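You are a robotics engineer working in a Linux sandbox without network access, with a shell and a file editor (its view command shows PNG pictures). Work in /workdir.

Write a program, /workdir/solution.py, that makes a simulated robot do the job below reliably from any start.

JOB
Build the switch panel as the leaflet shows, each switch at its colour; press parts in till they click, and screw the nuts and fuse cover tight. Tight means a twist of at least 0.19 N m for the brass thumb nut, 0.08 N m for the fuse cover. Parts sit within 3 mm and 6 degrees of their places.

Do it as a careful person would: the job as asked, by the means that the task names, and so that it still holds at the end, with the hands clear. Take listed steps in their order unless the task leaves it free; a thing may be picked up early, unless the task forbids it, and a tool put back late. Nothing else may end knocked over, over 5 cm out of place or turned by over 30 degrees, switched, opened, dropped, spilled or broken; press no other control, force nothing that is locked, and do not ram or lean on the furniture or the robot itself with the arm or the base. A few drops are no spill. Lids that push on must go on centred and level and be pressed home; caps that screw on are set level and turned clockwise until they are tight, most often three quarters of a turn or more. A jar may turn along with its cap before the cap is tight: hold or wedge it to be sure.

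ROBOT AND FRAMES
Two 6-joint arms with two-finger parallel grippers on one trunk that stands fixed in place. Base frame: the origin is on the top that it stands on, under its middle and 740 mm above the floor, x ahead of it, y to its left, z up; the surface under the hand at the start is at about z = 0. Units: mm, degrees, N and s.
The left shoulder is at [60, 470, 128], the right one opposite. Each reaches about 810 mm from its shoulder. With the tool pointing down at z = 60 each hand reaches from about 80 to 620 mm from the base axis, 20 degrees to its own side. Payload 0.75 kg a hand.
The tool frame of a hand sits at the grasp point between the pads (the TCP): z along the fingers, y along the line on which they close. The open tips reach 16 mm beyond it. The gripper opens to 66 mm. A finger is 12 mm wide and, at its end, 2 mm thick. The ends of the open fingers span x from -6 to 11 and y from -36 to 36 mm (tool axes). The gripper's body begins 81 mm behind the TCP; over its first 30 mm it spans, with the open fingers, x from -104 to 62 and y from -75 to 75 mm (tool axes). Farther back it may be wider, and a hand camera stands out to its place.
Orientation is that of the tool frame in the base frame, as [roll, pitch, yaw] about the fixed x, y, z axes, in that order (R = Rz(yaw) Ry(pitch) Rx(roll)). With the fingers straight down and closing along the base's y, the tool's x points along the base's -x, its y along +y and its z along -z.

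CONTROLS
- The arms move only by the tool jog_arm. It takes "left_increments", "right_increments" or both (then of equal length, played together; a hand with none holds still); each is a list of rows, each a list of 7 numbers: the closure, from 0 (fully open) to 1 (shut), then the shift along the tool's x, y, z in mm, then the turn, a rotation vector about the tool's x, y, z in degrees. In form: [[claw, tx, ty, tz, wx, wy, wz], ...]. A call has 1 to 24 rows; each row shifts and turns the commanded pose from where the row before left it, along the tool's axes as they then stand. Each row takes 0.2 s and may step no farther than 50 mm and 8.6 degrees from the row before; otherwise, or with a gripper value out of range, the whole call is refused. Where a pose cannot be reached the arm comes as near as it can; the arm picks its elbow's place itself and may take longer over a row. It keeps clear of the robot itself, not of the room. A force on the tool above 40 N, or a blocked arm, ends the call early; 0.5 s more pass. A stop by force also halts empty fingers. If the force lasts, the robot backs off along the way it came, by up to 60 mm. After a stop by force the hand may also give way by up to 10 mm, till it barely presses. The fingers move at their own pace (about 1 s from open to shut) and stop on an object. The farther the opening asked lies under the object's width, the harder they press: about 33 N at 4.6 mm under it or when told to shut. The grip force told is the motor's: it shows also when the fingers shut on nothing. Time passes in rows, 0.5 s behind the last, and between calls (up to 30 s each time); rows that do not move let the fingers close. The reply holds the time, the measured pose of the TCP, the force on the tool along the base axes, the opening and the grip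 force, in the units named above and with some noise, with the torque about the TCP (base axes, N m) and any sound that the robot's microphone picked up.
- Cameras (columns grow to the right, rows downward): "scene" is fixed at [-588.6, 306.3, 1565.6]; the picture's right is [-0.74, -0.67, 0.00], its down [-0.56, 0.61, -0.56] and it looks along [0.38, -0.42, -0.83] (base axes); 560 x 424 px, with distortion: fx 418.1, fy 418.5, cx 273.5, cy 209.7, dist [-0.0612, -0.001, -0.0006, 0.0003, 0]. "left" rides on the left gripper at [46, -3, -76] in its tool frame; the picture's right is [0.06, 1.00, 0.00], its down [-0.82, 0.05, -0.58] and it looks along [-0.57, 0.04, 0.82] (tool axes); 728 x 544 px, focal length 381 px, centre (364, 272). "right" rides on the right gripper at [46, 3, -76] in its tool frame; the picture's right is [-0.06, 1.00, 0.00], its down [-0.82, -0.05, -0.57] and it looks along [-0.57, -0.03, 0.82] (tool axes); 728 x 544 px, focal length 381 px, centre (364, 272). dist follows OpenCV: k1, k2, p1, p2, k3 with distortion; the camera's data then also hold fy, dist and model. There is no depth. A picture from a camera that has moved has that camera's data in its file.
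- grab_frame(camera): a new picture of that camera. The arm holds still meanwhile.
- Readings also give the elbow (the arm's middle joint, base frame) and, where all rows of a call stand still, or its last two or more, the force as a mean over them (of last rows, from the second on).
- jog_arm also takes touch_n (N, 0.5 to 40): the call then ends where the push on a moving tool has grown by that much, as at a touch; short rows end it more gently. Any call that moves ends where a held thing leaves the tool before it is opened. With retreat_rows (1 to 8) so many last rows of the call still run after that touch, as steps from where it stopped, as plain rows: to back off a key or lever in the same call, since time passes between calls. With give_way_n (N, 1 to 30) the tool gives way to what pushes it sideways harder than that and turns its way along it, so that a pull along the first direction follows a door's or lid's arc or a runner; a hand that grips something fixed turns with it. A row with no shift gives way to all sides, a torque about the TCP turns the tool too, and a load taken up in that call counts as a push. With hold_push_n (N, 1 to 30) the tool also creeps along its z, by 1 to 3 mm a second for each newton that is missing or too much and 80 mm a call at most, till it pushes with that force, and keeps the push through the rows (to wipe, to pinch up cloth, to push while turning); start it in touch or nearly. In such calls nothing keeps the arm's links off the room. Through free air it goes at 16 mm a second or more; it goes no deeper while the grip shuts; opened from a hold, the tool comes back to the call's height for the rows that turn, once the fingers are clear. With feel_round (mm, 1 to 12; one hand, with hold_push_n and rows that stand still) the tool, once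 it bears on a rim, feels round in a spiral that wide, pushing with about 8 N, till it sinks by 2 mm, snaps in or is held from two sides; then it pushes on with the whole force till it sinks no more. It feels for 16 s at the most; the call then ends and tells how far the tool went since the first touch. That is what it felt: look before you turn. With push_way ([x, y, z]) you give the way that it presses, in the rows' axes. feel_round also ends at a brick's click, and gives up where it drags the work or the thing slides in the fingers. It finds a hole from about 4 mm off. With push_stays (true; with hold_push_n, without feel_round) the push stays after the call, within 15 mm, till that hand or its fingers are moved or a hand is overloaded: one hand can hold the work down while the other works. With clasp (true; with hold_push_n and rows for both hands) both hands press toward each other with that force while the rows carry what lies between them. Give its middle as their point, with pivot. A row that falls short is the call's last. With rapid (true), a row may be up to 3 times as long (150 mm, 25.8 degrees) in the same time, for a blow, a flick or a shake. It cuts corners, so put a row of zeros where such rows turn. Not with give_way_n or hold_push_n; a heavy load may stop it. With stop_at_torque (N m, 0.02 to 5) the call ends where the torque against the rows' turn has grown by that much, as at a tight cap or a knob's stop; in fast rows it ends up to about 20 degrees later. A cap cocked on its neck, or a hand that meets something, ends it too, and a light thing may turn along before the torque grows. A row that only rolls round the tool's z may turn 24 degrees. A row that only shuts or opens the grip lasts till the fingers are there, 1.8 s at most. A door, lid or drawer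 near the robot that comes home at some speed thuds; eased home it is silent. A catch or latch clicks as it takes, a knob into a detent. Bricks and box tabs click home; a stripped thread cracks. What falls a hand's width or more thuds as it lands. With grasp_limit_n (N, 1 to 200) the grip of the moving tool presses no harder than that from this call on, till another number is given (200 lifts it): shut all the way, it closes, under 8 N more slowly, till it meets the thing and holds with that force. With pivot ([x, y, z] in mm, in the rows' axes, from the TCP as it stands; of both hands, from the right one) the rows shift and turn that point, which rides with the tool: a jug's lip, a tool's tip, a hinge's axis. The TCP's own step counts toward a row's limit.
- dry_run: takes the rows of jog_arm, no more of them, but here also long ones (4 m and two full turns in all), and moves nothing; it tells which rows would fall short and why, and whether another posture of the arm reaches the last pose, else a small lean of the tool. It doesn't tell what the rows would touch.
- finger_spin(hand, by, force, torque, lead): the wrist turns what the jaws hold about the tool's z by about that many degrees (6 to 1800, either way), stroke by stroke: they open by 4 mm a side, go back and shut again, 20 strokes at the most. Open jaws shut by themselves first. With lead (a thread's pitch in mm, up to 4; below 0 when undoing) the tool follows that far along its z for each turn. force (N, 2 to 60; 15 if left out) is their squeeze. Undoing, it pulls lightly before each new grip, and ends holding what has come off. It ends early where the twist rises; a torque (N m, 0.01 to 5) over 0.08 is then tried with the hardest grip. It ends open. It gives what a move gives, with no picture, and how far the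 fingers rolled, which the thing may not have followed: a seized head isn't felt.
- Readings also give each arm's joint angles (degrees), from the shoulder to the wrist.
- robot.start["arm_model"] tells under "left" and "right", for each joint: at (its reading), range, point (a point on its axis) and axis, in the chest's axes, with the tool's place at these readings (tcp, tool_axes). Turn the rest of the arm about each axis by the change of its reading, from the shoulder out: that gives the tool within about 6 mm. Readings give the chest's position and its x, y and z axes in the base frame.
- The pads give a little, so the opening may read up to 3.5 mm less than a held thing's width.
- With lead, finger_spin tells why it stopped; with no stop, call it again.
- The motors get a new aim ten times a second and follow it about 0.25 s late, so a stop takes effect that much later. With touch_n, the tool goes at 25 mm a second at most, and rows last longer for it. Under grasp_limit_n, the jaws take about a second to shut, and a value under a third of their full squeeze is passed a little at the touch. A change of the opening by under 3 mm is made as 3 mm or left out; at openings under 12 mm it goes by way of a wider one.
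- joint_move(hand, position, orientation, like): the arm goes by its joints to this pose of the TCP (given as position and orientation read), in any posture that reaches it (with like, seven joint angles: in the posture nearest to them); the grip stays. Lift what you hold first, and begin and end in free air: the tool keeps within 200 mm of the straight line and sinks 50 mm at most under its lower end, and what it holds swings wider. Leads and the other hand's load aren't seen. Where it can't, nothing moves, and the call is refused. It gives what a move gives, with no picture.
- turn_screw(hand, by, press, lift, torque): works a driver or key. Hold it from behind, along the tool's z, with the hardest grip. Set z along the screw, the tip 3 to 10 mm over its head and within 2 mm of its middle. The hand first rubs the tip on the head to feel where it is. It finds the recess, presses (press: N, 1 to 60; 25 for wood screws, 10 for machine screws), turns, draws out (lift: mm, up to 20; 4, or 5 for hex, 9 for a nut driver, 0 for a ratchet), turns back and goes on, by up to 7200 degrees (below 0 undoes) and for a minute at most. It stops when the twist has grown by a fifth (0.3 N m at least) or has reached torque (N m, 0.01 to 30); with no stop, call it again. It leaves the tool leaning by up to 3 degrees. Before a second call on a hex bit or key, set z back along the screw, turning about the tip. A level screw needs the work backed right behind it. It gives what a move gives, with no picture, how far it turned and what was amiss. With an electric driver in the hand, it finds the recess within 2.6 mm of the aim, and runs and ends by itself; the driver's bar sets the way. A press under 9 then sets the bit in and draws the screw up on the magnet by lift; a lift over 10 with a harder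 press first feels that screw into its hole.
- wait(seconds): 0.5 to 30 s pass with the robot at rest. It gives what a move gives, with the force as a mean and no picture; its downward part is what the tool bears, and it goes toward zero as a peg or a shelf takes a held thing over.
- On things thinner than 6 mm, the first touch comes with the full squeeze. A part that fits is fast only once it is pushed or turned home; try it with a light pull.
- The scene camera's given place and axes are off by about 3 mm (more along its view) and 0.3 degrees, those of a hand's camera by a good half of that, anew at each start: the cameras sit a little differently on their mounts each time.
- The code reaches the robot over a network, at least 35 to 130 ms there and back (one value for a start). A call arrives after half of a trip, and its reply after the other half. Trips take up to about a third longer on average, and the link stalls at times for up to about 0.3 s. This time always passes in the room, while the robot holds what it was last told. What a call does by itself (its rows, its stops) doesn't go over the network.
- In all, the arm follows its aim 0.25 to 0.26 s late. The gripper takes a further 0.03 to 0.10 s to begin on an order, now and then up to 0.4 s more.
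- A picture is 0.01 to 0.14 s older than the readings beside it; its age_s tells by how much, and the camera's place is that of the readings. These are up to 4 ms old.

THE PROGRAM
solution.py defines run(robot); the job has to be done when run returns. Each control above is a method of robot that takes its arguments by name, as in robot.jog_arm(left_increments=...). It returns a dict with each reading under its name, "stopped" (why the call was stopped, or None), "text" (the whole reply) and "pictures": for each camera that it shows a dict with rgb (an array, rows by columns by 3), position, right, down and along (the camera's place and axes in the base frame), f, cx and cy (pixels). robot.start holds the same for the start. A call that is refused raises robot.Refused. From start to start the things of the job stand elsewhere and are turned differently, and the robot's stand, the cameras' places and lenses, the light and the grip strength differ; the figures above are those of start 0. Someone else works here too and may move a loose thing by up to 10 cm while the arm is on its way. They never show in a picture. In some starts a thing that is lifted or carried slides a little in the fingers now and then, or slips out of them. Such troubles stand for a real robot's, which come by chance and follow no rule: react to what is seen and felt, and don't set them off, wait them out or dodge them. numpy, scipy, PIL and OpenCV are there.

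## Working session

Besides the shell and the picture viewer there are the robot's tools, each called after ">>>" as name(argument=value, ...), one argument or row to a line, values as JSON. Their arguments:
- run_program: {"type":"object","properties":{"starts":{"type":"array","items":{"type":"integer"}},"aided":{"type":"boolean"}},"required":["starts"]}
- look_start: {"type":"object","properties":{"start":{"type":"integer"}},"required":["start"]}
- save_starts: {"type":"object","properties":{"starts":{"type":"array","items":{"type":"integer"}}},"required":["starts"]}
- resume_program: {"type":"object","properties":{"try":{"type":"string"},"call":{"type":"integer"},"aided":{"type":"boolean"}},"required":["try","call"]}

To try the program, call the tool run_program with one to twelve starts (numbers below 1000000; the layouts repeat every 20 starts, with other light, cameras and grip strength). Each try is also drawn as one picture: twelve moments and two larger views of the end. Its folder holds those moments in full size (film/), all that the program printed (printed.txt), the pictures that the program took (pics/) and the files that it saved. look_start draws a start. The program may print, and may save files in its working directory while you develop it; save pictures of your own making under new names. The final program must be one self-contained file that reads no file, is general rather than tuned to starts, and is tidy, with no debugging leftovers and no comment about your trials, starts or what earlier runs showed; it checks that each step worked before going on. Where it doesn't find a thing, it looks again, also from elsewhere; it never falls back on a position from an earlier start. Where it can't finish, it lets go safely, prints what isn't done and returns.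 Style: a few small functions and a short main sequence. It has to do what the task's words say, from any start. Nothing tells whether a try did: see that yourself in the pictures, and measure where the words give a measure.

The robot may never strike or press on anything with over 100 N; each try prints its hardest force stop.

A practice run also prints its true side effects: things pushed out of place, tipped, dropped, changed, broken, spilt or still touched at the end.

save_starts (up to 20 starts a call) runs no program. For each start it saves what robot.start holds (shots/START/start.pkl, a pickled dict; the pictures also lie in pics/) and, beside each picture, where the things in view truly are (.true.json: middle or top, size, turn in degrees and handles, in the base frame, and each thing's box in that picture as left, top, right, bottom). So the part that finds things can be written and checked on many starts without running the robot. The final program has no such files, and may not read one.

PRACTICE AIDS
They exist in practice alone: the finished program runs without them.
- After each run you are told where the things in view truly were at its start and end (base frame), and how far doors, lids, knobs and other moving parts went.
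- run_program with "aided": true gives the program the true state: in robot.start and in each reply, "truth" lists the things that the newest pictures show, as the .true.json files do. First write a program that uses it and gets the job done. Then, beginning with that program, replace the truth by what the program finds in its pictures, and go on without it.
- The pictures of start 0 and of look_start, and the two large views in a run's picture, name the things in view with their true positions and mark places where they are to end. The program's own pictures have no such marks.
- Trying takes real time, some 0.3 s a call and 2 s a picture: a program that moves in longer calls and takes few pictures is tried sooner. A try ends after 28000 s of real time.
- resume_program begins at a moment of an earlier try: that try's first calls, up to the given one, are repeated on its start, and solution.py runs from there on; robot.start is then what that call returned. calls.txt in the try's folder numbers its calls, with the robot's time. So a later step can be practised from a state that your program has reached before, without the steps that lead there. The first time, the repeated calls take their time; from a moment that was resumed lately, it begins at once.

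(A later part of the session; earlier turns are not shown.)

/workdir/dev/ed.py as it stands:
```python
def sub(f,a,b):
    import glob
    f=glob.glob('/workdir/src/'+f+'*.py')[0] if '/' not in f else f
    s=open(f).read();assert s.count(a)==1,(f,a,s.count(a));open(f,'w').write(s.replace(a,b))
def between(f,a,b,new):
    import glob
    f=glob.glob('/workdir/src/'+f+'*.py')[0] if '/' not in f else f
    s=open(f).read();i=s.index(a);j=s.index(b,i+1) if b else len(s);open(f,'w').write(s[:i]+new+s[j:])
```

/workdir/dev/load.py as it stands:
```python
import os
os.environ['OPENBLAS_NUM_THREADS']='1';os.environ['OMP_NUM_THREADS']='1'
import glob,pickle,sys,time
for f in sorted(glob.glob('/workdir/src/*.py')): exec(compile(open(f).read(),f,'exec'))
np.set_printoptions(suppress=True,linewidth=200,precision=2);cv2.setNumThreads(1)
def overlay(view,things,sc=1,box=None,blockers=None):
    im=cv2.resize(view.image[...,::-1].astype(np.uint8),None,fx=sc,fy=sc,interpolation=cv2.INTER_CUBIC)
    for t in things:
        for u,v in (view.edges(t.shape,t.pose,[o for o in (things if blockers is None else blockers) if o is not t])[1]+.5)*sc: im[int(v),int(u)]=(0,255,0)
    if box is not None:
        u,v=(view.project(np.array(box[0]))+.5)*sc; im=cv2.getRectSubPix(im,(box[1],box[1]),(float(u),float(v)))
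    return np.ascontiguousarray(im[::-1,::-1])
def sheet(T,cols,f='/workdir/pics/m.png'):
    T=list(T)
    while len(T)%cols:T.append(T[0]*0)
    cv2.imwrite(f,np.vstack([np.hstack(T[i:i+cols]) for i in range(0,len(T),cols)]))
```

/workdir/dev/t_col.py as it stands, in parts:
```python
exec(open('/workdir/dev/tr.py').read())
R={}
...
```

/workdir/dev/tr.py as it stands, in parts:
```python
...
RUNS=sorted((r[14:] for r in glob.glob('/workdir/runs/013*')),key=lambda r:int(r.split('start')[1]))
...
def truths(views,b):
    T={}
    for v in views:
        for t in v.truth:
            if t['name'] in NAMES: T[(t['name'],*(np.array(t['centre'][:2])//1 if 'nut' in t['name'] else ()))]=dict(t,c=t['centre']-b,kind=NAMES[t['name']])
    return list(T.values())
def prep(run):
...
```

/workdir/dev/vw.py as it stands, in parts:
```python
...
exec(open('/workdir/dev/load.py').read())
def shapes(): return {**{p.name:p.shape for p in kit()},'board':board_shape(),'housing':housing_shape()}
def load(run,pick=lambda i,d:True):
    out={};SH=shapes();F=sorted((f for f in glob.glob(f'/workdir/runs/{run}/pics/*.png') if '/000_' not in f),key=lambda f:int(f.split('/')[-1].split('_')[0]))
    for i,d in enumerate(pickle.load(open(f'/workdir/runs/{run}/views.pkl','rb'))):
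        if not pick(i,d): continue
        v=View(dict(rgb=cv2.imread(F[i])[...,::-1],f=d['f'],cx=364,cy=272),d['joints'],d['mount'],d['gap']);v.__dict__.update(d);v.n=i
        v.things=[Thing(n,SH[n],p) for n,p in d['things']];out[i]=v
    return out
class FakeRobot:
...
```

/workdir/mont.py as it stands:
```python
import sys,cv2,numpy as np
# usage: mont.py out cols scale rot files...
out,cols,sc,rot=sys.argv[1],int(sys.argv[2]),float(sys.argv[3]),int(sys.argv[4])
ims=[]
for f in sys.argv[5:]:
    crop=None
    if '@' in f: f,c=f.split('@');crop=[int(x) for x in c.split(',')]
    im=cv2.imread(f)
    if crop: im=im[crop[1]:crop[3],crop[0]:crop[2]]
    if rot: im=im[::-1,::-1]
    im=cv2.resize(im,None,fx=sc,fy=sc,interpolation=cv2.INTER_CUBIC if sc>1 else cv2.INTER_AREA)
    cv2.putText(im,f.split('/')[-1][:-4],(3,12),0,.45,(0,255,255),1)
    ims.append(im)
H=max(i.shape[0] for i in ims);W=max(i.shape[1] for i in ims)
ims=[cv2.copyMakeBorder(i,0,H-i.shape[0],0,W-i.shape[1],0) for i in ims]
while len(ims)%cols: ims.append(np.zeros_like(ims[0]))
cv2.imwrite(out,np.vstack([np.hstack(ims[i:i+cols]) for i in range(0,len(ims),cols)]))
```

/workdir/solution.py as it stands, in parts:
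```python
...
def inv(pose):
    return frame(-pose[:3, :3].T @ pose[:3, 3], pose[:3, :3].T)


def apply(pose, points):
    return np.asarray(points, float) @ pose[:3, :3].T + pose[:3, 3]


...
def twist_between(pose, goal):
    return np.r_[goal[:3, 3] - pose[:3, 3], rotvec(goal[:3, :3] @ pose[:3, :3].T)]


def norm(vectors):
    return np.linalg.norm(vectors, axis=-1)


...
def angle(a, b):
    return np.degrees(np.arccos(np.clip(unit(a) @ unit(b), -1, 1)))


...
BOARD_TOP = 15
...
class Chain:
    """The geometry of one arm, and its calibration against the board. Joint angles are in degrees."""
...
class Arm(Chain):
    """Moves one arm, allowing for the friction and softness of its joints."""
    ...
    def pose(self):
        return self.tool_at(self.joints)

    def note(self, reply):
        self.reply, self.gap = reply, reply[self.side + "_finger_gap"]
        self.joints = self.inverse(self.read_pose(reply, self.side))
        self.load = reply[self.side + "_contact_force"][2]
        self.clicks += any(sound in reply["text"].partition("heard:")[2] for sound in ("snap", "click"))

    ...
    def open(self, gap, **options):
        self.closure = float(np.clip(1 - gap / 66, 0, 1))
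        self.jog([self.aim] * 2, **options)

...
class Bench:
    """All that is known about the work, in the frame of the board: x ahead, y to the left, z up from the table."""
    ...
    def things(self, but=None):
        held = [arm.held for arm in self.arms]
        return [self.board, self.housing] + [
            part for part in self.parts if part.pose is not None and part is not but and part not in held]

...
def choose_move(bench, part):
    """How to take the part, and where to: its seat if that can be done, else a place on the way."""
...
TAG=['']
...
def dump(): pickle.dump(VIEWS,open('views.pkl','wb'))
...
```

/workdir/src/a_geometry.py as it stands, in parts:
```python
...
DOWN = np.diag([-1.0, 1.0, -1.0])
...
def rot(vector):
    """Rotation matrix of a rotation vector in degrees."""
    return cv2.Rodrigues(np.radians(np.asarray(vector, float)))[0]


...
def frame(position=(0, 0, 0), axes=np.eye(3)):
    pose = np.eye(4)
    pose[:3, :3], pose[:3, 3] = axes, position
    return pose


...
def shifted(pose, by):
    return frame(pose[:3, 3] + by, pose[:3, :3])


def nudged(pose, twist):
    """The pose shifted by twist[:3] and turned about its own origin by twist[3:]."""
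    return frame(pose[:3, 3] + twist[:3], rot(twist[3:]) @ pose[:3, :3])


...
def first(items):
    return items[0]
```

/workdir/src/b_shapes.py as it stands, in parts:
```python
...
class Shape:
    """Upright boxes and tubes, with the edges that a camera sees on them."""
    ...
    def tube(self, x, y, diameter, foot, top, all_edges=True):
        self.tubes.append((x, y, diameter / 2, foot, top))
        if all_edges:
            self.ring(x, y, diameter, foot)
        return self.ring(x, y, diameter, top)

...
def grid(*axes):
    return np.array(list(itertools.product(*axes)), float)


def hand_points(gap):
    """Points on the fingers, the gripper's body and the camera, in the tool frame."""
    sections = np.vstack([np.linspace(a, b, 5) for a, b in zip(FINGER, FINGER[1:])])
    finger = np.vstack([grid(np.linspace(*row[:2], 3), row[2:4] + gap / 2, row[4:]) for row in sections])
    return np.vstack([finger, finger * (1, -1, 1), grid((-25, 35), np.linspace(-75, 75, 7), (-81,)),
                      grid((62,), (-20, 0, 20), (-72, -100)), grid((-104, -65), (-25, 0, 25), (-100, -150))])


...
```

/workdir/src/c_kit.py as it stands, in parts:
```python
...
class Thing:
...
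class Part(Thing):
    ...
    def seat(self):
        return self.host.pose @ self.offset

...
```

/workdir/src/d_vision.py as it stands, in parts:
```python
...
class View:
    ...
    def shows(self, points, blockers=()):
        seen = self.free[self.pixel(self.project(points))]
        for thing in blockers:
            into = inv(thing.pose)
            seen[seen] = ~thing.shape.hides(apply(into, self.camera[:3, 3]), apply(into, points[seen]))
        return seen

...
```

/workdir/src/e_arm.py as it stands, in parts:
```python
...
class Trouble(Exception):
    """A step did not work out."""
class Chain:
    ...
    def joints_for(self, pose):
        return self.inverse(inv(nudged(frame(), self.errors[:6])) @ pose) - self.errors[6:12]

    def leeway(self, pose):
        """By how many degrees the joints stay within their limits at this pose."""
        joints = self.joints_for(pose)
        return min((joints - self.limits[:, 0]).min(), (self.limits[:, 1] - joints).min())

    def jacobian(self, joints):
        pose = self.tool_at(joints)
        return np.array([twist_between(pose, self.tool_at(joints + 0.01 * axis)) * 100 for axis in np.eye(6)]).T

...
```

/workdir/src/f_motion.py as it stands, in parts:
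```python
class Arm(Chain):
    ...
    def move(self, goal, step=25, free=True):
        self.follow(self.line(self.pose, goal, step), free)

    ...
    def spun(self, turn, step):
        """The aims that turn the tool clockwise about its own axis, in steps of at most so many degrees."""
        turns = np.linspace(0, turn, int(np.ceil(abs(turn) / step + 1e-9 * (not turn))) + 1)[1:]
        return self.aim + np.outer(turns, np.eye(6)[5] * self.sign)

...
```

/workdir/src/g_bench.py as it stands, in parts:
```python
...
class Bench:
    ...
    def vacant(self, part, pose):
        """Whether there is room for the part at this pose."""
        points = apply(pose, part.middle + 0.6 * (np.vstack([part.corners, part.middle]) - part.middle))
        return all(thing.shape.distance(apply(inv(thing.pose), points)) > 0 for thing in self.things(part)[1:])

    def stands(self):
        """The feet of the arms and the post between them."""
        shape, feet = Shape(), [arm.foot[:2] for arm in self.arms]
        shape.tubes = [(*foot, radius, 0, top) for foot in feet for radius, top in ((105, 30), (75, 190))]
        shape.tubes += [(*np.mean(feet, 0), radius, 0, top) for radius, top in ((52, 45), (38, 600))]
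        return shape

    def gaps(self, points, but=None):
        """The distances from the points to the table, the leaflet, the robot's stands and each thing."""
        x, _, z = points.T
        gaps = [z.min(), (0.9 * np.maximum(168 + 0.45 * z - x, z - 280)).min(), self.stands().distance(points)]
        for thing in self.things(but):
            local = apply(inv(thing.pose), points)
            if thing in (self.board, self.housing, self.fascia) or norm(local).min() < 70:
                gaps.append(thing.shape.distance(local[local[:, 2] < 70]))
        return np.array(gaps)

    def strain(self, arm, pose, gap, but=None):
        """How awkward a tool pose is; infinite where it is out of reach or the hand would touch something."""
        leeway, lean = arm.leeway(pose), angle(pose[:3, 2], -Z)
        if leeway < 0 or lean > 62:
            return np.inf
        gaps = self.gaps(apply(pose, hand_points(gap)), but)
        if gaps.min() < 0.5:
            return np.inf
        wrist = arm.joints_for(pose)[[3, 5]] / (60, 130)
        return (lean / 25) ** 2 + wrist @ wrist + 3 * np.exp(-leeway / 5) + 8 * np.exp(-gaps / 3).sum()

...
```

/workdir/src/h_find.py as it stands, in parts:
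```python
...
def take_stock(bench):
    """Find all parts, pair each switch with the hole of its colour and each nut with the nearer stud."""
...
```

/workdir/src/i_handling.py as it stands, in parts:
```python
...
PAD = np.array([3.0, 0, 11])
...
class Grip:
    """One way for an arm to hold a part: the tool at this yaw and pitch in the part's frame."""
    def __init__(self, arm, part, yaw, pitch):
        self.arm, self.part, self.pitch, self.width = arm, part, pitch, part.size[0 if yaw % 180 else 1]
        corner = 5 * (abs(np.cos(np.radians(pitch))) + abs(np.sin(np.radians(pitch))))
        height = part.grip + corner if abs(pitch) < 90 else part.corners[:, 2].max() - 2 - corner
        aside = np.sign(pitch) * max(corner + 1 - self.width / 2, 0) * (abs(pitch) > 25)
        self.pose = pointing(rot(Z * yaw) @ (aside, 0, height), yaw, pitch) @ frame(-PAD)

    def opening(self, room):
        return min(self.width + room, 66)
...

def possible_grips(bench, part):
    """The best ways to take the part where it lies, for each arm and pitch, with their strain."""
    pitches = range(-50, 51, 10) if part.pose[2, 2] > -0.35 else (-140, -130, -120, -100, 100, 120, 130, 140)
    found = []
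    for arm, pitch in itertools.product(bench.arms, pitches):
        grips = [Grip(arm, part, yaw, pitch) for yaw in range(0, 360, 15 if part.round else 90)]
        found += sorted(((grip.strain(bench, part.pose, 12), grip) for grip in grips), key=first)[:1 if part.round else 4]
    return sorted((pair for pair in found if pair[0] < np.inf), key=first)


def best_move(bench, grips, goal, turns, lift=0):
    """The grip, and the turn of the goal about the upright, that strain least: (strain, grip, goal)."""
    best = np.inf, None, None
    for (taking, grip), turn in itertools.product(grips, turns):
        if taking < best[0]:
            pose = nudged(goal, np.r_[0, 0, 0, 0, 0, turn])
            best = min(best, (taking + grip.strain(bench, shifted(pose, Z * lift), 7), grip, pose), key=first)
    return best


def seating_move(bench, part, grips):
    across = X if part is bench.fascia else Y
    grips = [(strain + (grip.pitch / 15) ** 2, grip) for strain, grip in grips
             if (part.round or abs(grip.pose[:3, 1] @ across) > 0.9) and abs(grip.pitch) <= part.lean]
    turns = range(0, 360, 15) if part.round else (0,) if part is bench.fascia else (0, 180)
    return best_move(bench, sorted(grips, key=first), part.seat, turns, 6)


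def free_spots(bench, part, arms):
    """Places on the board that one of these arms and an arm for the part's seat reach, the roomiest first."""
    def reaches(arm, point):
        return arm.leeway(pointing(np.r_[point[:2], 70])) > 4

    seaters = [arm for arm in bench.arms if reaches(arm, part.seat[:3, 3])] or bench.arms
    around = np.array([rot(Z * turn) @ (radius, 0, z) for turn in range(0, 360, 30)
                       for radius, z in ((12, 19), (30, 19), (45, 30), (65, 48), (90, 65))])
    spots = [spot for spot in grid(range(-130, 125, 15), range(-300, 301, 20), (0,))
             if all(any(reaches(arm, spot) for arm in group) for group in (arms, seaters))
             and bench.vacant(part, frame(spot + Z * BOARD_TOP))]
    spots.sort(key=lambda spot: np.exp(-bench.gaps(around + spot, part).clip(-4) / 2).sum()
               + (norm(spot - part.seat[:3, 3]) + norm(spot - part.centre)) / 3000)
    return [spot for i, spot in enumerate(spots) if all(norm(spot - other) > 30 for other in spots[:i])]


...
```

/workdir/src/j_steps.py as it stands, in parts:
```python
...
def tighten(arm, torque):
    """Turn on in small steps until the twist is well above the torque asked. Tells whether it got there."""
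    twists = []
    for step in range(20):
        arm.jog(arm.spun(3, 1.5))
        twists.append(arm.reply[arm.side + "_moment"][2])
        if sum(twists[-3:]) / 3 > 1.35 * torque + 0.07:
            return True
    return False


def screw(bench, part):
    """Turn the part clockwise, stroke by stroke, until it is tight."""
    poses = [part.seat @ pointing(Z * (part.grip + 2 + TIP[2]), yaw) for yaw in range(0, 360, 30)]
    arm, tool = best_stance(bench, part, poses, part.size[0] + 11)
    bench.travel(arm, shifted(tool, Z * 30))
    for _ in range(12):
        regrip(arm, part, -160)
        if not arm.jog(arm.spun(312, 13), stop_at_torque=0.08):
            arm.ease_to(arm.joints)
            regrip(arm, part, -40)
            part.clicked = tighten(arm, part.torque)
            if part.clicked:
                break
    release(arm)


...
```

```bash
cd /workdir && python - <<'EOF'
exec(open('/workdir/dev/ed.py').read())
sub('j','''        if not arm.jog(arm.spun(312, 13), stop_at_torque=0.08):''','''        if not arm.jog(arm.spun(312, 13), stop_at_torque=0.08) or arm.twist > 0.11:''')
sub('j','twists.append(arm.reply[arm.side + "_moment"][2])','twists.append(arm.twist)')
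sub('f','self.load = reply[self.side + "_contact_force"][2]','self.load, self.twist = reply[self.side + "_contact_force"][2], reply[self.side + "_moment"][2]')
EOF
cat > dev/dbg.py <<'EOF'

import pickle,time,os,traceback
np.set_printoptions(suppress=True,linewidth=200,precision=1);cv2.setNumThreads(1)
def log(*a): print(*('%.2f'%x if isinstance(x,float) else x for x in a),file=open('log.txt','a'))
VIEWS=[];TAG=[''];CALLS=[0]
_note=Arm.note
def note(s,r):
    _note(s,r)
    x=[l[:110] for l in r['text'].split('\n') if not l.startswith(('left','right','chest','t:','stops so')) and 'joints allow' not in l]
    if x: log('   TEXT',r['t'],x)
Arm.note=note
class Rob:
    def __init__(s,r): s.r=r;s.truth=r.start.get('truth');s.board=None;s.see(r.start)
    def __getattr__(s,k): return getattr(s.r,k)
    def see(s,r):
        s.truth=r.get('truth')
        for t in s.truth or []:
            if t['name']=='switch panel board': s.board=np.array(t['centre'])*(1,1,0)
    def grab_frame(s,**k): CALLS[0]+=1;r=s.r.grab_frame(**k);s.see(r);s.last=r;return r
    def jog_arm(s,**k): CALLS[0]+=1;return s.r.jog_arm(**k)
_look=Bench.look
def look(B,arm):
    q=arm.joints;v=_look(B,arm);v.n=len(VIEWS)
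    VIEWS.append(dict(tag=TAG[-1],side=arm.side,camera=v.camera,mount=arm.mount,gap=arm.gap,joints=v.joints,read=q,f=v.focal,tool=arm.pose,truth=arm.robot.truth,errors=[a.errors for a in B.arms],things=[(t.name,t.pose) for t in B.things()]+([(arm.held.name,arm.pose@arm.hold)] if arm.held else []),fitted=[p.name for p in B.parts if p.fitted],current=B.current and B.current.name))
    if not v.n: log(list(arm.robot.last))
    log('    look',v.n,arm.side[0],'q %.2f n %d'%(v.fit.quality,v.fit.count),norm(v.fit.twist[:3]));return v
Bench.look=look
_cal=Chain.calibrate
def cal(s,v,*a,**k):
    f=_cal(s,v,*a,**k);v.fit=f
    if hasattr(v,'n'): VIEWS[v.n]['camera']=v.camera
    return f
Chain.calibrate=cal
def ps(P): return 'None' if P is None else '%s tilt %.0f yaw %.0f'%(P[:3,3],angle(P[:3,2],Z),np.degrees(np.arctan2(P[1,0],P[0,0])))
TN={'dimmer':'dimmer unit','LED driver':'led driver','fascia':'plywood fascia','left nut':'brass thumb nut','right nut':'brass thumb nut','knob':'dimmer knob','outlet':'round outlet',**{c+' switch':c+' snap-in switch' for c in('red','green','blue')}}
def tru(B,p):
    R=B.arms[0].robot
    return ' '.join('TRUE %s z%s t%d'%((t['centre']-R.board)[:2],t['foot_top_z'][0],t['tilt']) for t in R.truth or [] if t['name']==TN.get(p.name,p.name) and R.board is not None)
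def hook(name,after,before=None):
    f=globals()[name]
    def g(*a,**k):
        if before: before(*a)
        TAG.append(name)
        try: r=f(*a,**k)
        finally: TAG.pop()
        if after: after(r,*a)
        return r
    globals()[name]=g
def frc(a): return np.array(a.reply[a.side+'_contact_force'])
hook('advance',None,lambda B,p:log('==',p.name,'call',CALLS[0],'cpu %.0f'%time.process_time()))
hook('look_around',lambda r,B,p:log('  seen',r,ps(p.pose),'proud',p.proud if p.pose is not None else 0,tru(B,p)))
hook('find_parts',lambda r,B,*a:log('  found',' | '.join(p.name+' '+ps(p.pose) for p in B.parts if not p.fitted)))
hook('choose_move',lambda r,B,p:log('  move',r[0].arm.side,'pitch',r[0].pitch,'final' if r[2] else 'STAGE',ps(r[1])))
hook('pick',lambda r,B,g:log('  picked gap',g.arm.gap,'hold',twist_between(inv(g.pose),g.arm.hold)))
H=[0]
hook('sight_load',lambda r,a,v:log('  load',r,twist_between(H[0],a.hold),'gap',a.gap),lambda a,v:H.__setitem__(0,a.hold))
hook('line_up',lambda r,B,a,*x:log('  lined',-twist_between(a.pose,r),'host',a.held.host.pose[:3,3]))
hook('lower',lambda r,a,t:log('  lowered',-twist_between(a.pose,t),frc(a)))
hook('feel',lambda r,a,t,*x:log('  FEEL',r,-twist_between(a.pose,t),frc(a)))
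hook('recover',None,lambda B:log('  RECOVER call',CALLS[0],traceback.format_exc().strip().split('\n')[-1],[l.split(' in ')[-1] for l in traceback.format_exc().split('\n') if 'File' in l and not l.endswith(' g')]))
for n in('press','screw','tighten','regrip','release','insert','set_down','take_stock'): hook(n,None)
_jog=Arm.jog
def jog(s,aims,**k):
    r=_jog(s,aims,**k)
    if TAG[-1]=='tighten' or k: log('    tw %.0f'%(s.joints[5]*s.sign),s.twist,s.gap,frc(s))
    elif TAG[-1]=='press' and s.load>6: log('    press',s.pose[:3,3],frc(s))
    elif norm(frc(s))>14: log('    FORCE',TAG[-2:],'call',CALLS[0],s.pose[:3,3],frc(s))
    return r
Arm.jog=jog
_run=run
def run(robot):
    try: _run(Rob(robot))
    finally: pickle.dump(VIEWS,open('views.pkl','wb'));log('END calls',CALLS[0],'cpu %.0f'%time.process_time())
EOF
cat > mk <<'EOF'
#!/bin/bash
cd /workdir; if [ "$1" = final ]; then cat src/*.py > solution.py; else cat src/*.py dev/dbg.py $@ > solution.py; fi; python -m pyflakes solution.py 2>/dev/null | head; python -c "import ast;ast.parse(open('solution.py').read())"
EOF
chmod +x mk; cat > lg <<'EOF'
#!/bin/bash
sed -e 's/  */ /g' -e 's/\[ /[/g' -e 's/ \]/]/g' runs/$1/log.txt
EOF
cat > dev/t_find.py <<'EOF'
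exec(open('/workdir/dev/tr.py').read())
for run in RUNS:
    B,V,S,b=prep(run);T=truths(S,b);t0=time.time();B.survey=lambda:(setattr(B,'surveys',B.surveys+3),S)[1]
    take_stock(B);out=[]
    for p in B.parts:
        ts=[t for t in T if t['kind']==p.name.replace('right','left')]
        if p.pose is None: out.append(p.name+' MISSING')
        elif ts:
            t=min(ts,key=lambda t:norm(t['c']-p.centre));e=norm((apply(p.pose,Z*p.size[2]/2)-t['c'])[:2]);a=abs(angle(p.pose[:3,2],Z)-t['tilt'])
            if e>1.5 or a>4: out.append('%s %.1f %.0f'%(p.name,e,a))
    print(run,'%.0fs'%(time.time()-t0),out,[(int(p.pose[1,3]),int(p.offset[1,3])) for p in B.parts if 'switch' in p.name]);t0=time.time();out=[]
    for p in B.parts:
        s=''
        for k in range(5):
            try: g,goal,fin=choose_move(B,p)
            except Trouble: s+='NOWAY';break
            s+='%s%d%s '%(g.arm.side[0],g.pitch,'' if fin else '>%d,%d'%tuple(goal[:2,3]));p.pose=goal
            if fin: break
        p.pose=p.seat;out.append(p.name.split()[-1]+':'+s)
    print('   %.0fs'%(time.time()-t0),*out)
EOF
python dev/t_find.py
```

```text
Traceback (most recent call last):
  File "/workdir/dev/t_find.py", line 3, in <module>
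    B,V,S,b=prep(run);T=truths(S,b);t0=time.time();B.survey=lambda:(setattr(B,'surveys',B.surveys+3),S)[1]
            ~~~~^^^^^
  File "<string>", line 13, in prep
  File "<string>", line 5, in load
  File "<string>", line 3, in shapes
TypeError: kit() missing 1 required positional argument: 'housing'
```

```bash
cd /workdir && sed -i 's/for p in kit()/for p in kit(None)/' dev/vw.py && python - <<'EOF'
exec(open('/workdir/dev/ed.py').read())
between('dev/tr.py',"    for p in B.parts:\n        at=","    return B,V,S,b","")
EOF
python dev/t_find.py
```

```text
013_start6 39s [] [(215, 96), (315, 64), (265, 32)]
   6s block:r0  dimmer:l-10  driver:l0  fascia:r0  nut:NOWAY nut:r0  switch:l0  switch:l0  switch:l0  knob:r0  outlet:r0  fuse:r0  cover:r0 
013_start21 40s [] [(215, 96), (315, 64), (265, 32)]
   9s block:r0  dimmer:l0  driver:l-10  fascia:l0  nut:r0>65,20 l0  nut:r0  switch:l0  switch:l0  switch:l0  knob:r140>-40,-300 r50>-25,-300 r0  outlet:r0  fuse:r0  cover:r0 
013_start22 36s [] [(215, 96), (315, 64), (265, 32)]
   6s block:r0  dimmer:l0  driver:l-10  fascia:l0  nut:l0  nut:r0  switch:l0  switch:l0  switch:l0  knob:r0  outlet:r0  fuse:r0  cover:r50>20,-300 r0 
013_start23 37s [] [(215, 96), (315, 64), (265, 32)]
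   8s block:r0  dimmer:l-10  driver:l0  fascia:l0  nut:r0>65,-20 l0  nut:r0  switch:l0  switch:l0  switch:l0  knob:l-140>65,-40 r-50>65,-40 r0  outlet:r0  fuse:r0  cover:r0 
013_start24 39s [] [(215, 96), (315, 64), (265, 32)]
   6s block:r-10  dimmer:l0  driver:l-10  fascia:l-10  nut:r0>-130,20 l0  nut:r0  switch:l0  switch:l0  switch:l0  knob:r0  outlet:r0  fuse:r0  cover:r0 
013_start28 37s [] [(215, 96), (315, 64), (265, 32)]
   5s block:r-20  dimmer:l-10  driver:l0  fascia:l0  nut:l0  nut:NOWAY switch:l0  switch:l0  switch:l0  knob:r0  outlet:r0  fuse:r0  cover:r0 
013_start30 32s [] [(215, 96), (315, 64), (265, 32)]
   6s block:r-10  dimmer:l0  driver:l0  fascia:r0  nut:r-10>50,60 l0  nut:r0  switch:l0  switch:l0  switch:l0  knob:r0  outlet:r0  fuse:r0  cover:r0 
013_start32 40s [] [(215, 96), (315, 64), (265, 32)]
   6s block:r-10  dimmer:l0  driver:l0  fascia:r0  nut:l-10>20,200 l0  nut:r0  switch:l0  switch:l0  switch:l0  knob:r-10  outlet:r0  fuse:r0  cover:r0 
013_start34 34s [] [(215, 96), (315, 64), (265, 32)]
   7s block:r30>80,-260 r0  dimmer:l0  driver:l0  fascia:l0  nut:r0>20,-20 l0  nut:r0  switch:l0  switch:l0  switch:l0  knob:r0  outlet:r0  fuse:r0  cover:r0 
013_start37 35s [] [(215, 96), (315, 64), (265, 32)]
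   7s block:r0  dimmer:l0  driver:l0  fascia:r0  nut:r0>65,40 l0  nut:r0  switch:l0  switch:l0  switch:l0  knob:r40>5,-300 r0  outlet:r0  fuse:r0  cover:NOWAY
```

```bash
cd /workdir && python - <<'EOF'
exec(open('/workdir/dev/ed.py').read())
between('i','def possible_grips','def best_move','''def possible_grips(bench, part):
    """The best ways to take the part where it lies, for each arm and pitch, with their strain."""
    found = []
    for arm, pitch in itertools.product(bench.arms, range(-170, 181, 10)):
        grips = [Grip(arm, part, yaw, pitch) for yaw in range(0, 360, 15 if part.round else 90)]
        found += sorted(((grip.strain(bench, part.pose, 12), grip) for grip in grips), key=first)[:1 if part.round else 4]
    return sorted((pair for pair in found if pair[0] < np.inf), key=first)


def turned(pose, turns):
    return [nudged(pose, np.r_[0, 0, 0, 0, 0, turn]) for turn in turns]


''')
between('i','def best_move','def seating_move','''def best_move(bench, grips, goals, lift=0):
    """The grip and the goal that strain least together: (strain, grip, goal)."""
    best = np.inf, None, None
    for (taking, grip), goal in itertools.product(grips, goals):
        if taking < best[0]:
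            best = min(best, (taking + grip.strain(bench, shifted(goal, Z * lift), 7), grip, goal), key=first)
    return best


''')
sub('i','part.seat, turns, 6)','turned(part.seat, turns), 6)')
sub('i','abs(pitch) < 90','abs(pitch) < 105')
between('i','def free_spots',None,'''def free_spots(bench, part, teams):
    """Places on the board that an arm of each team reaches, the roomiest first."""
    around = np.array([rot(Z * turn) @ (radius, 0, z) for turn in range(0, 360, 30)
                       for radius, z in ((12, 19), (30, 19), (45, 30), (65, 48), (90, 65))])
    spots = [spot for spot in grid(range(-130, 125, 15), range(-300, 301, 20), (0,))
             if all(any(arm.reaches(spot) for arm in team) for team in teams)
             and bench.vacant(part, frame(spot + Z * BOARD_TOP))]
    spots.sort(key=lambda spot: np.exp(-np.delete(bench.gaps(around + spot, part), 0).clip(-4) / 6).sum()
               + (norm(spot - part.seat[:3, 3]) + norm(spot - part.centre) + abs(spot[0])) / 3000)
    apart = []
    for spot in spots:
        if all(norm(spot - other) > 35 for other in apart):
            apart.append(spot)
    return apart[:10]


def staging_move(bench, part, grips, tilt):
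    """A move that leaves the part on a free place of the board, at this tilt and fit for the next move."""
    axes, arms = rot(Y * tilt), {grip.arm for _, grip in grips}
    next_arms = arms if tilt else [arm for arm in bench.arms if arm.reaches(part.seat[:3, 3])] or bench.arms
    next_grips = [Grip(arm, part, yaw, sign * max(tilt - 50, 0)) for arm in next_arms for yaw, sign in ((0, -1), (180, 1))]
    foot, moves = Z * (BOARD_TOP - (part.corners @ axes[2]).min()), []
    for spot in free_spots(bench, part, (arms, next_arms)):
        goals = [goal for goal in turned(frame(spot + foot, axes), range(0, 360, 20))
                 if any(grip.strain(bench, goal, 16) < np.inf for grip in next_grips)]
        moves.append(best_move(bench, grips, goals))
        if sum(move[0] < np.inf for move in moves) == 3:
            break
    return min(moves, key=first, default=(np.inf, None, None))


def choose_move(bench, part):
    """How to take the part, and where to: its seat if that can be done, else a place on the way."""
    grips = possible_grips(bench, part)
    _, grip, goal = seating_move(bench, part, grips)
    if grip:
        return grip, goal, True
    for tilt in (0, 90, 180):
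        _, grip, goal = staging_move(bench, part, grips, tilt)
        if grip:
            return grip, goal, False
    raise Trouble("there is no way to take it")
''')
sub('g','''        leeway, lean = arm.leeway(pose), angle(pose[:3, 2], -Z)
        if leeway < 0 or lean > 62:
''','''        lean = angle(pose[:3, 2], -Z)
        if lean > 62 or (leeway := arm.leeway(pose)) < 0:
''')
EOF
cat > dev/t_plan.py <<'EOF'
exec(open('/workdir/dev/tr.py').read())
def stock(run):
    f='/tmp/stock_%s.pkl'%run
    if not os.path.exists(f):
        B,V,S,b=prep(run);B.survey=lambda:(setattr(B,'surveys',B.surveys+3),S)[1];take_stock(B)
        pickle.dump(([p.pose for p in B.parts],[(a.errors,a.mount) for a in B.arms]),open(f,'wb'))
    B=Bench(FakeRobot(int(run.split('start')[1])));P,E=pickle.load(open(f,'rb'))
    for p,x in zip(B.parts,P): p.pose=x
    for A,e in zip(B.arms,E): A.errors,A.mount=e
    return B
def plan(B):
    t0=time.time();out=[]
    for p in B.parts:
        s=''
        for k in range(5):
            try: g,goal,fin=choose_move(B,p)
            except Trouble: s+='NOWAY';break
            s+='%s%d%s'%(g.arm.side[0],g.pitch,'' if fin else '>%d,%d/%d '%(*goal[:2,3],angle(goal[:3,2],Z)));p.pose=goal
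            if fin: break
        p.pose=p.seat;out.append(p.name.split()[-1]+':'+s)
    return ' '.join(['%.0fs'%(time.time()-t0),*out])
if len(sys.argv)>1:
    for run in RUNS: print(run,plan(stock(run)))
EOF
python dev/t_plan.py 1
```

```text
Traceback (most recent call last):
  File "/workdir/dev/t_plan.py", line 23, in <module>
    for run in RUNS: print(run,plan(stock(run)))
                               ~~~~^^^^^^^^^^^^
  File "/workdir/dev/t_plan.py", line 16, in plan
    try: g,goal,fin=choose_move(B,p)
                    ~~~~~~~~~~~^^^^^
  File "/workdir/src/i_handling.py", line 94, in choose_move
    _, grip, goal = staging_move(bench, part, grips, tilt)
                    ~~~~~~~~~~~~^^^^^^^^^^^^^^^^^^^^^^^^^^
  File "/workdir/src/i_handling.py", line 75, in staging_move
    next_arms = arms if tilt else [arm for arm in bench.arms if arm.reaches(part.seat[:3, 3])] or bench.arms
                                                                ^^^^^^^^^^^
AttributeError: 'Arm' object has no attribute 'reaches'
```

```bash
cd /workdir && python - <<'EOF'
exec(open('/workdir/dev/ed.py').read())
sub('e','''    def jacobian''','''    def reaches(self, point):
        return self.leeway(frame((*point[:2], 70), DOWN)) > 4

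    def jacobian''')
EOF
python dev/t_plan.py 1; python - <<'EOF'
exec(open('/workdir/dev/t_plan.py').read())
B=stock('013_start28');print(B.arms[0].limits.T,B.arms[1].limits.T,B.arms[0].upper,B.arms[0].fore,B.arms[0].hand)
p=B.parts[5];print(p.pose[:3,3],B.arms[0].foot,B.arms[1].foot)
for a in B.arms:
    for y in range(0,360,45):
        P=p.pose@Grip(a,p,y,0).pose;print(a.side,y,a.joints_for(P),B.gaps(apply(P,hand_points(36)),p))
EOF
```

```text
013_start6 21s block:r0 dimmer:l-10 driver:l0 fascia:r0 nut:r180>20,-260/180 r180>20,-260/180 r180>20,-260/180 r180>20,-260/180 r180>20,-260/180  nut:r0 switch:l0 switch:l0 switch:l0 knob:r0 outlet:r0 fuse:r0 cover:r0
013_start21 13s block:r0 dimmer:l0 driver:l-10 fascia:l0 nut:r0>80,-20/0 l0 nut:r0 switch:l0 switch:l0 switch:l0 knob:r140>5,-300/90 r50>5,-300/0 r0 outlet:r0 fuse:r0 cover:r0
013_start22 7s block:r0 dimmer:l0 driver:l-10 fascia:l0 nut:l0 nut:r0 switch:l0 switch:l0 switch:l0 knob:r0 outlet:r0 fuse:r0 cover:r50>-25,-300/0 r0
013_start23 12s block:r0 dimmer:l-10 driver:l0 fascia:l0 nut:r0>35,-40/0 l0 nut:r0 switch:l0 switch:l0 switch:l0 knob:l-140>80,-40/90 r-50>80,40/0 l0 outlet:r0 fuse:r0 cover:r0
013_start24 7s block:r-10 dimmer:l0 driver:l-10 fascia:l-10 nut:r-10>20,0/0 l0 nut:r0 switch:l0 switch:l0 switch:l0 knob:r0 outlet:r0 fuse:r0 cover:r0
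013_start28 7s block:r-20 dimmer:l-10 driver:l0 fascia:l0 nut:l0 nut:NOWAY switch:l0 switch:l0 switch:l0 knob:r0 outlet:r0 fuse:r0 cover:r0
013_start30 8s block:r-10 dimmer:l0 driver:l0 fascia:r0 nut:l-30>80,180/0 l0 nut:r0 switch:l0 switch:l0 switch:l0 knob:r0 outlet:r0 fuse:r0 cover:r0
013_start32 9s block:r-10 dimmer:l0 driver:l0 fascia:r0 nut:l-10>65,220/0 l0 nut:r0 switch:l0 switch:l0 switch:l0 knob:r-10 outlet:r0 fuse:r0 cover:r0
013_start34 10s block:l30>35,240/0 l0 dimmer:l0 driver:l0 fascia:l0 nut:r0>20,-20/0 l0 nut:r0 switch:l0 switch:l0 switch:l0 knob:r0 outlet:r0 fuse:r0 cover:r0
013_start37 29s block:r0 dimmer:l0 driver:l0 fascia:r0 nut:r0>80,40/0 l0 nut:r0 switch:l0 switch:l0 switch:l0 knob:r40>5,-300/0 r0 outlet:r0 fuse:r0 cover:r130>35,-240/180 r180>35,-280/180 r180>35,-280/180 r180>35,-280/180 r180>35,-280/180 
[[-171.   -100.     19.21 -110.     10.   -171.  ]
 [ 171.     66.    174.    110.    122.    171.  ]] [[-171.   -100.     19.22 -110.     10.   -171.  ]
 [ 171.     66.    174.    110.    122.    171.  ]] 305.89014367906657 300.04476332707424 199.65072000871922
[-154.02  -12.99   14.83] [-214.65  461.95    0.15] [-205.27 -482.08    0.25]
left 0 [83.17 30.89 83.14 -2.69 67.37 82.  ] [ 17.83 247.72 -33.77   2.83  40.62 150.39]
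left 45 [ 83.24  30.49  83.84  -2.69  67.07 127.07] [ 17.83 260.01 -27.98   2.83  21.57 129.67]
left 90 [ 83.48  30.29  84.2   -2.69  66.92 172.31] [ 17.83 268.82 -25.06   2.83  24.23 136.55]
left 135 [  83.74   30.4    84.01   -2.69   67.   -142.43] [ 17.83 268.23 -25.14   2.83  23.97 132.36]
left 180 [ 83.88  30.75  83.38  -2.69  67.27 -97.29] [ 17.83 279.58 -25.6    2.83  44.8  131.94]
left 225 [ 83.81  31.15  82.69  -2.69  67.57 -52.36] [ 17.83 268.23 -30.38   2.83  23.97 132.36]
left 270 [83.57 31.36 82.32 -2.69 67.72 -7.6 ] [ 17.83 268.82 -24.16   2.83  24.23 136.55]
left 315 [83.31 31.25 82.52 -2.69 67.64 37.14] [ 17.83 260.01 -22.23   2.83  21.57 129.67]
right 0 [83.85 29.62 85.52 -1.43 63.31 81.66] [ 17.83 247.72 -33.77   2.83  40.62 150.39]
right 45 [83.99 29.98 84.9  -1.43 63.57 36.79] [ 17.83 260.01 -27.98   2.83  21.57 129.67]
right 90 [84.25 30.1  84.7  -1.43 63.65 -7.94] [ 17.83 268.82 -25.06   2.83  24.23 136.55]
right 135 [ 84.5   29.9   85.04  -1.43  63.51 -52.7 ] [ 17.83 268.23 -25.14   2.83  23.97 132.36]
right 180 [ 84.58  29.51  85.72  -1.44  63.23 -97.62] [ 17.83 279.58 -25.6    2.83  44.8  131.94]
right 225 [  84.44   29.16   86.33   -1.44   62.97 -142.75] [ 17.83 268.23 -30.38   2.83  23.97 132.36]
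right 270 [ 84.17  29.04  86.53  -1.43  62.88 171.98] [ 17.83 268.82 -24.16   2.83  24.23 136.55]
right 315 [ 83.93  29.24  86.19  -1.43  63.02 126.73] [ 17.83 260.01 -22.23   2.83  21.57 129.67]
```

```bash
cd /workdir && cat > /tmp/r.py <<'EOF'
exec(open('/workdir/dev/tr.py').read())
T=[]
for run in('013_start28','013_start21','013_start37'):
    B,V,S,b=prep(run);o=np.mean([a.foot for a in B.arms],0)-(60,0,0)
    s=Shape().tube(*o[:2],100,0,45).tube(*o[:2],70,45,128)
    W=sorted(V.values(),key=lambda v:-v.shows(o+grid((-30,30),(-30,30),(20,60,100,130,160))).mean())[:2]
    for v in W: v.image=np.minimum(v.image*1.5,255);T.append(overlay(v,[Thing('r',s,frame())],.8))
sheet(T,3)
EOF
python /tmp/r.py; python mont.py pics/m2.png 2 3 0 shots/8/pics/000_scene.png@20,110,320,420 shots/1/pics/000_scene.png@20,110,320,420
```

```text
(no output)
```

View /workdir/pics/m.png

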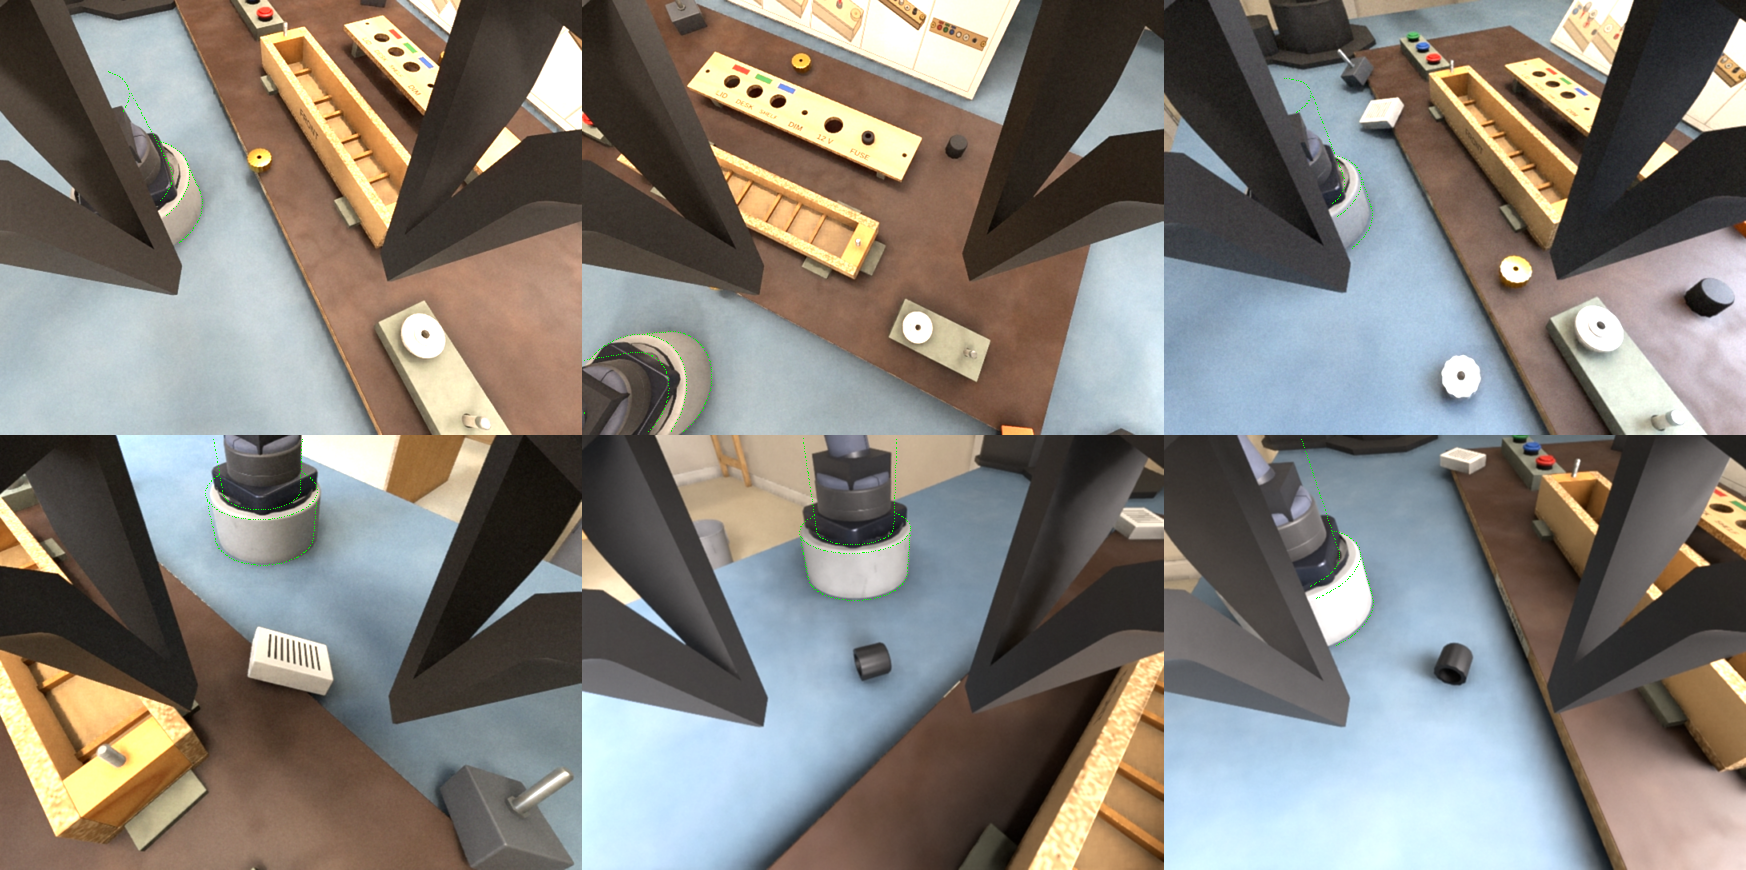

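View /workdir/pics/m2.png

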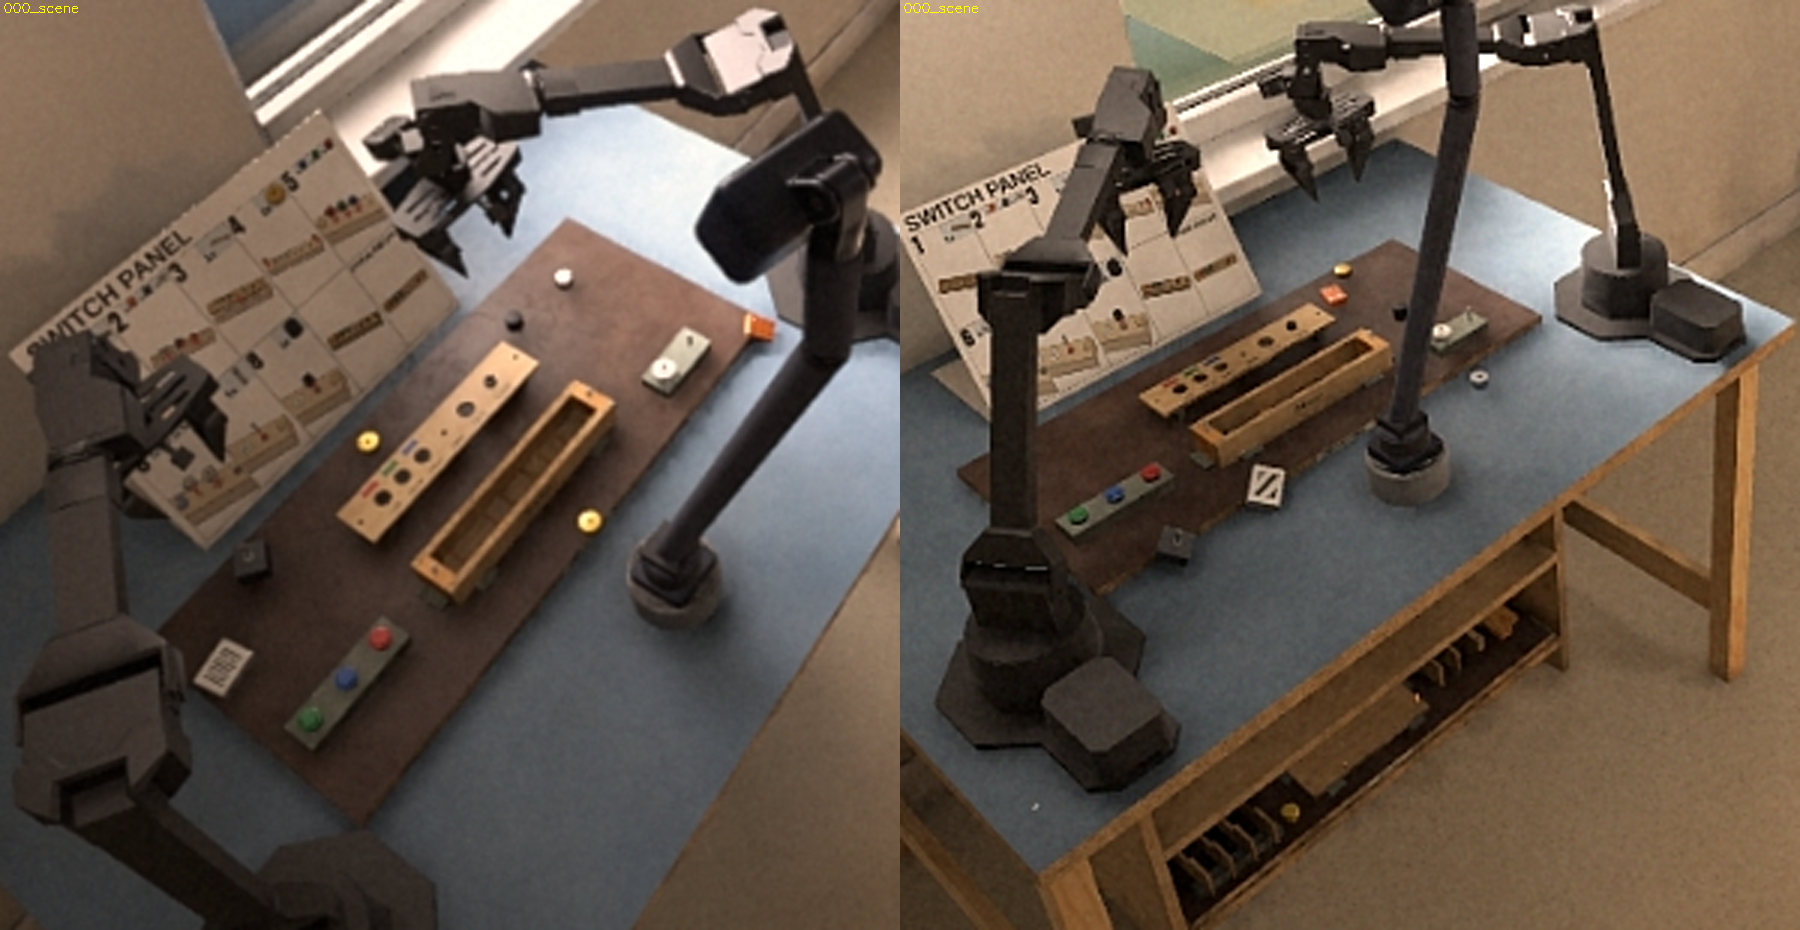

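```bash
cd /workdir && python - <<'EOF'
exec(open('/workdir/dev/ed.py').read())
between('g','        shape, feet = Shape()','    def gaps','''        shape, post = Shape(), np.mean([arm.errors[:2] for arm in self.arms], 0)
        shape.tubes = [(*arm.foot[:2], radius, 0, top) for arm in self.arms for radius, top in ((105, 30), (75, 190))]
        shape.tubes += [(*post, radius, 0, top) for radius, top in ((54, 70), (42, 135), (30, 900))]
        return shape

''')
sub('i','''@ frame(-PAD)
''','''@ frame(-PAD)
        self.uppermost = frame(axes=rot(Z * (180 * (pitch > 0) - yaw)))
''')
between('i','def best_move','def seating_move','''def best_move(bench, grips, goals_for, lift=0):
    """The grip and the goal that strain least together: (strain, grip, goal)."""
    best = np.inf, None, None
    for taking, grip in grips:
        for goal in goals_for(grip) if taking < best[0] else ():
            best = min(best, (taking + grip.strain(bench, shifted(goal, Z * lift), 7), grip, goal), key=first)
    return best


''')
sub('i','turned(part.seat, turns), 6)','lambda grip: turned(part.seat, turns), 6)')
between('i','def staging_move','def choose_move','''def on_board(part, pose):
    return shifted(pose, Z * (BOARD_TOP - apply(pose, part.corners)[:, 2].min()))


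def staging_move(bench, part, grips, tilt):
    """A move that leaves the part on a free place of the board, at this tilt and fit for the next move."""
    arms, moves = {grip.arm for _, grip in grips}, []
    next_arms = arms if tilt else [arm for arm in bench.arms if arm.reaches(part.seat[:3, 3])] or bench.arms
    next_grips = [Grip(arm, part, yaw, sign * max(tilt - 50, 0)) for arm in next_arms for yaw, sign in ((0, -1), (180, 1))]
    for spot in free_spots(bench, part, (arms, next_arms)):
        goals = [goal for goal in turned(frame(spot, rot(Y * tilt)), range(0, 360, 15))
                 if any(grip.strain(bench, on_board(part, goal), 16) < np.inf for grip in next_grips)]
        moves.append(best_move(bench, grips, lambda grip: [
            on_board(part, goal @ grip.uppermost if tilt else goal) for goal in goals]))
        if sum(move[0] < np.inf for move in moves) == 3:
            break
    return min(moves, key=first, default=(np.inf, None, None))


''')
EOF
python dev/t_plan.py 1; ./mk
```

```text
013_start6 10s block:r0 dimmer:l-10 driver:l0 fascia:r0 nut:r-140>20,-260/90 r-40>20,40/0 l0 nut:r0 switch:l0 switch:l0 switch:l0 knob:r0 outlet:r0 fuse:r0 cover:r0
013_start21 16s block:r0 dimmer:l0 driver:l-10 fascia:l0 nut:r0>80,-20/0 l0 nut:r0 switch:l0 switch:l0 switch:l0 knob:r-140>80,-180/90 r40>80,-220/0 r0 outlet:r0 fuse:r0 cover:r0
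013_start22 8s block:r0 dimmer:l0 driver:l-10 fascia:l0 nut:l0 nut:r0 switch:l0 switch:l0 switch:l0 knob:r0 outlet:r0 fuse:r0 cover:r50>-25,-300/0 r0
013_start23 13s block:r0 dimmer:l-10 driver:l0 fascia:l0 nut:r0>35,-40/0 l0 nut:r0 switch:l0 switch:l0 switch:l0 knob:r130>5,-300/90 r50>5,-300/0 r0 outlet:r0 fuse:r0 cover:r0
013_start24 8s block:r-10 dimmer:l0 driver:l-10 fascia:l-10 nut:r-10>20,0/0 l0 nut:r0 switch:l0 switch:l0 switch:l0 knob:r0 outlet:r0 fuse:r0 cover:r0
013_start28 7s block:r-20 dimmer:l-10 driver:l0 fascia:l0 nut:l0 nut:r0 switch:l0 switch:l0 switch:l0 knob:r0 outlet:r0 fuse:r0 cover:r0
013_start30 8s block:r-10 dimmer:l0 driver:l0 fascia:r0 nut:l-30>80,180/0 l0 nut:r0 switch:l0 switch:l0 switch:l0 knob:r0 outlet:r0 fuse:r0 cover:r0
013_start32 8s block:r-10 dimmer:l0 driver:l0 fascia:r0 nut:l-10>65,220/0 l0 nut:r0 switch:l0 switch:l0 switch:l0 knob:r-10 outlet:r0 fuse:r0 cover:r0
013_start34 10s block:l30>35,240/0 l0 dimmer:l0 driver:l0 fascia:l0 nut:r0>20,-20/0 l0 nut:r0 switch:l0 switch:l0 switch:l0 knob:r0 outlet:r0 fuse:r0 cover:r0
013_start37 11s block:r0 dimmer:l0 driver:l0 fascia:r0 nut:r0>80,40/0 l0 nut:r0 switch:l0 switch:l0 switch:l0 knob:r40>5,-300/0 r0 outlet:r0 fuse:r0 cover:r-50>35,-240/0 r0
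```

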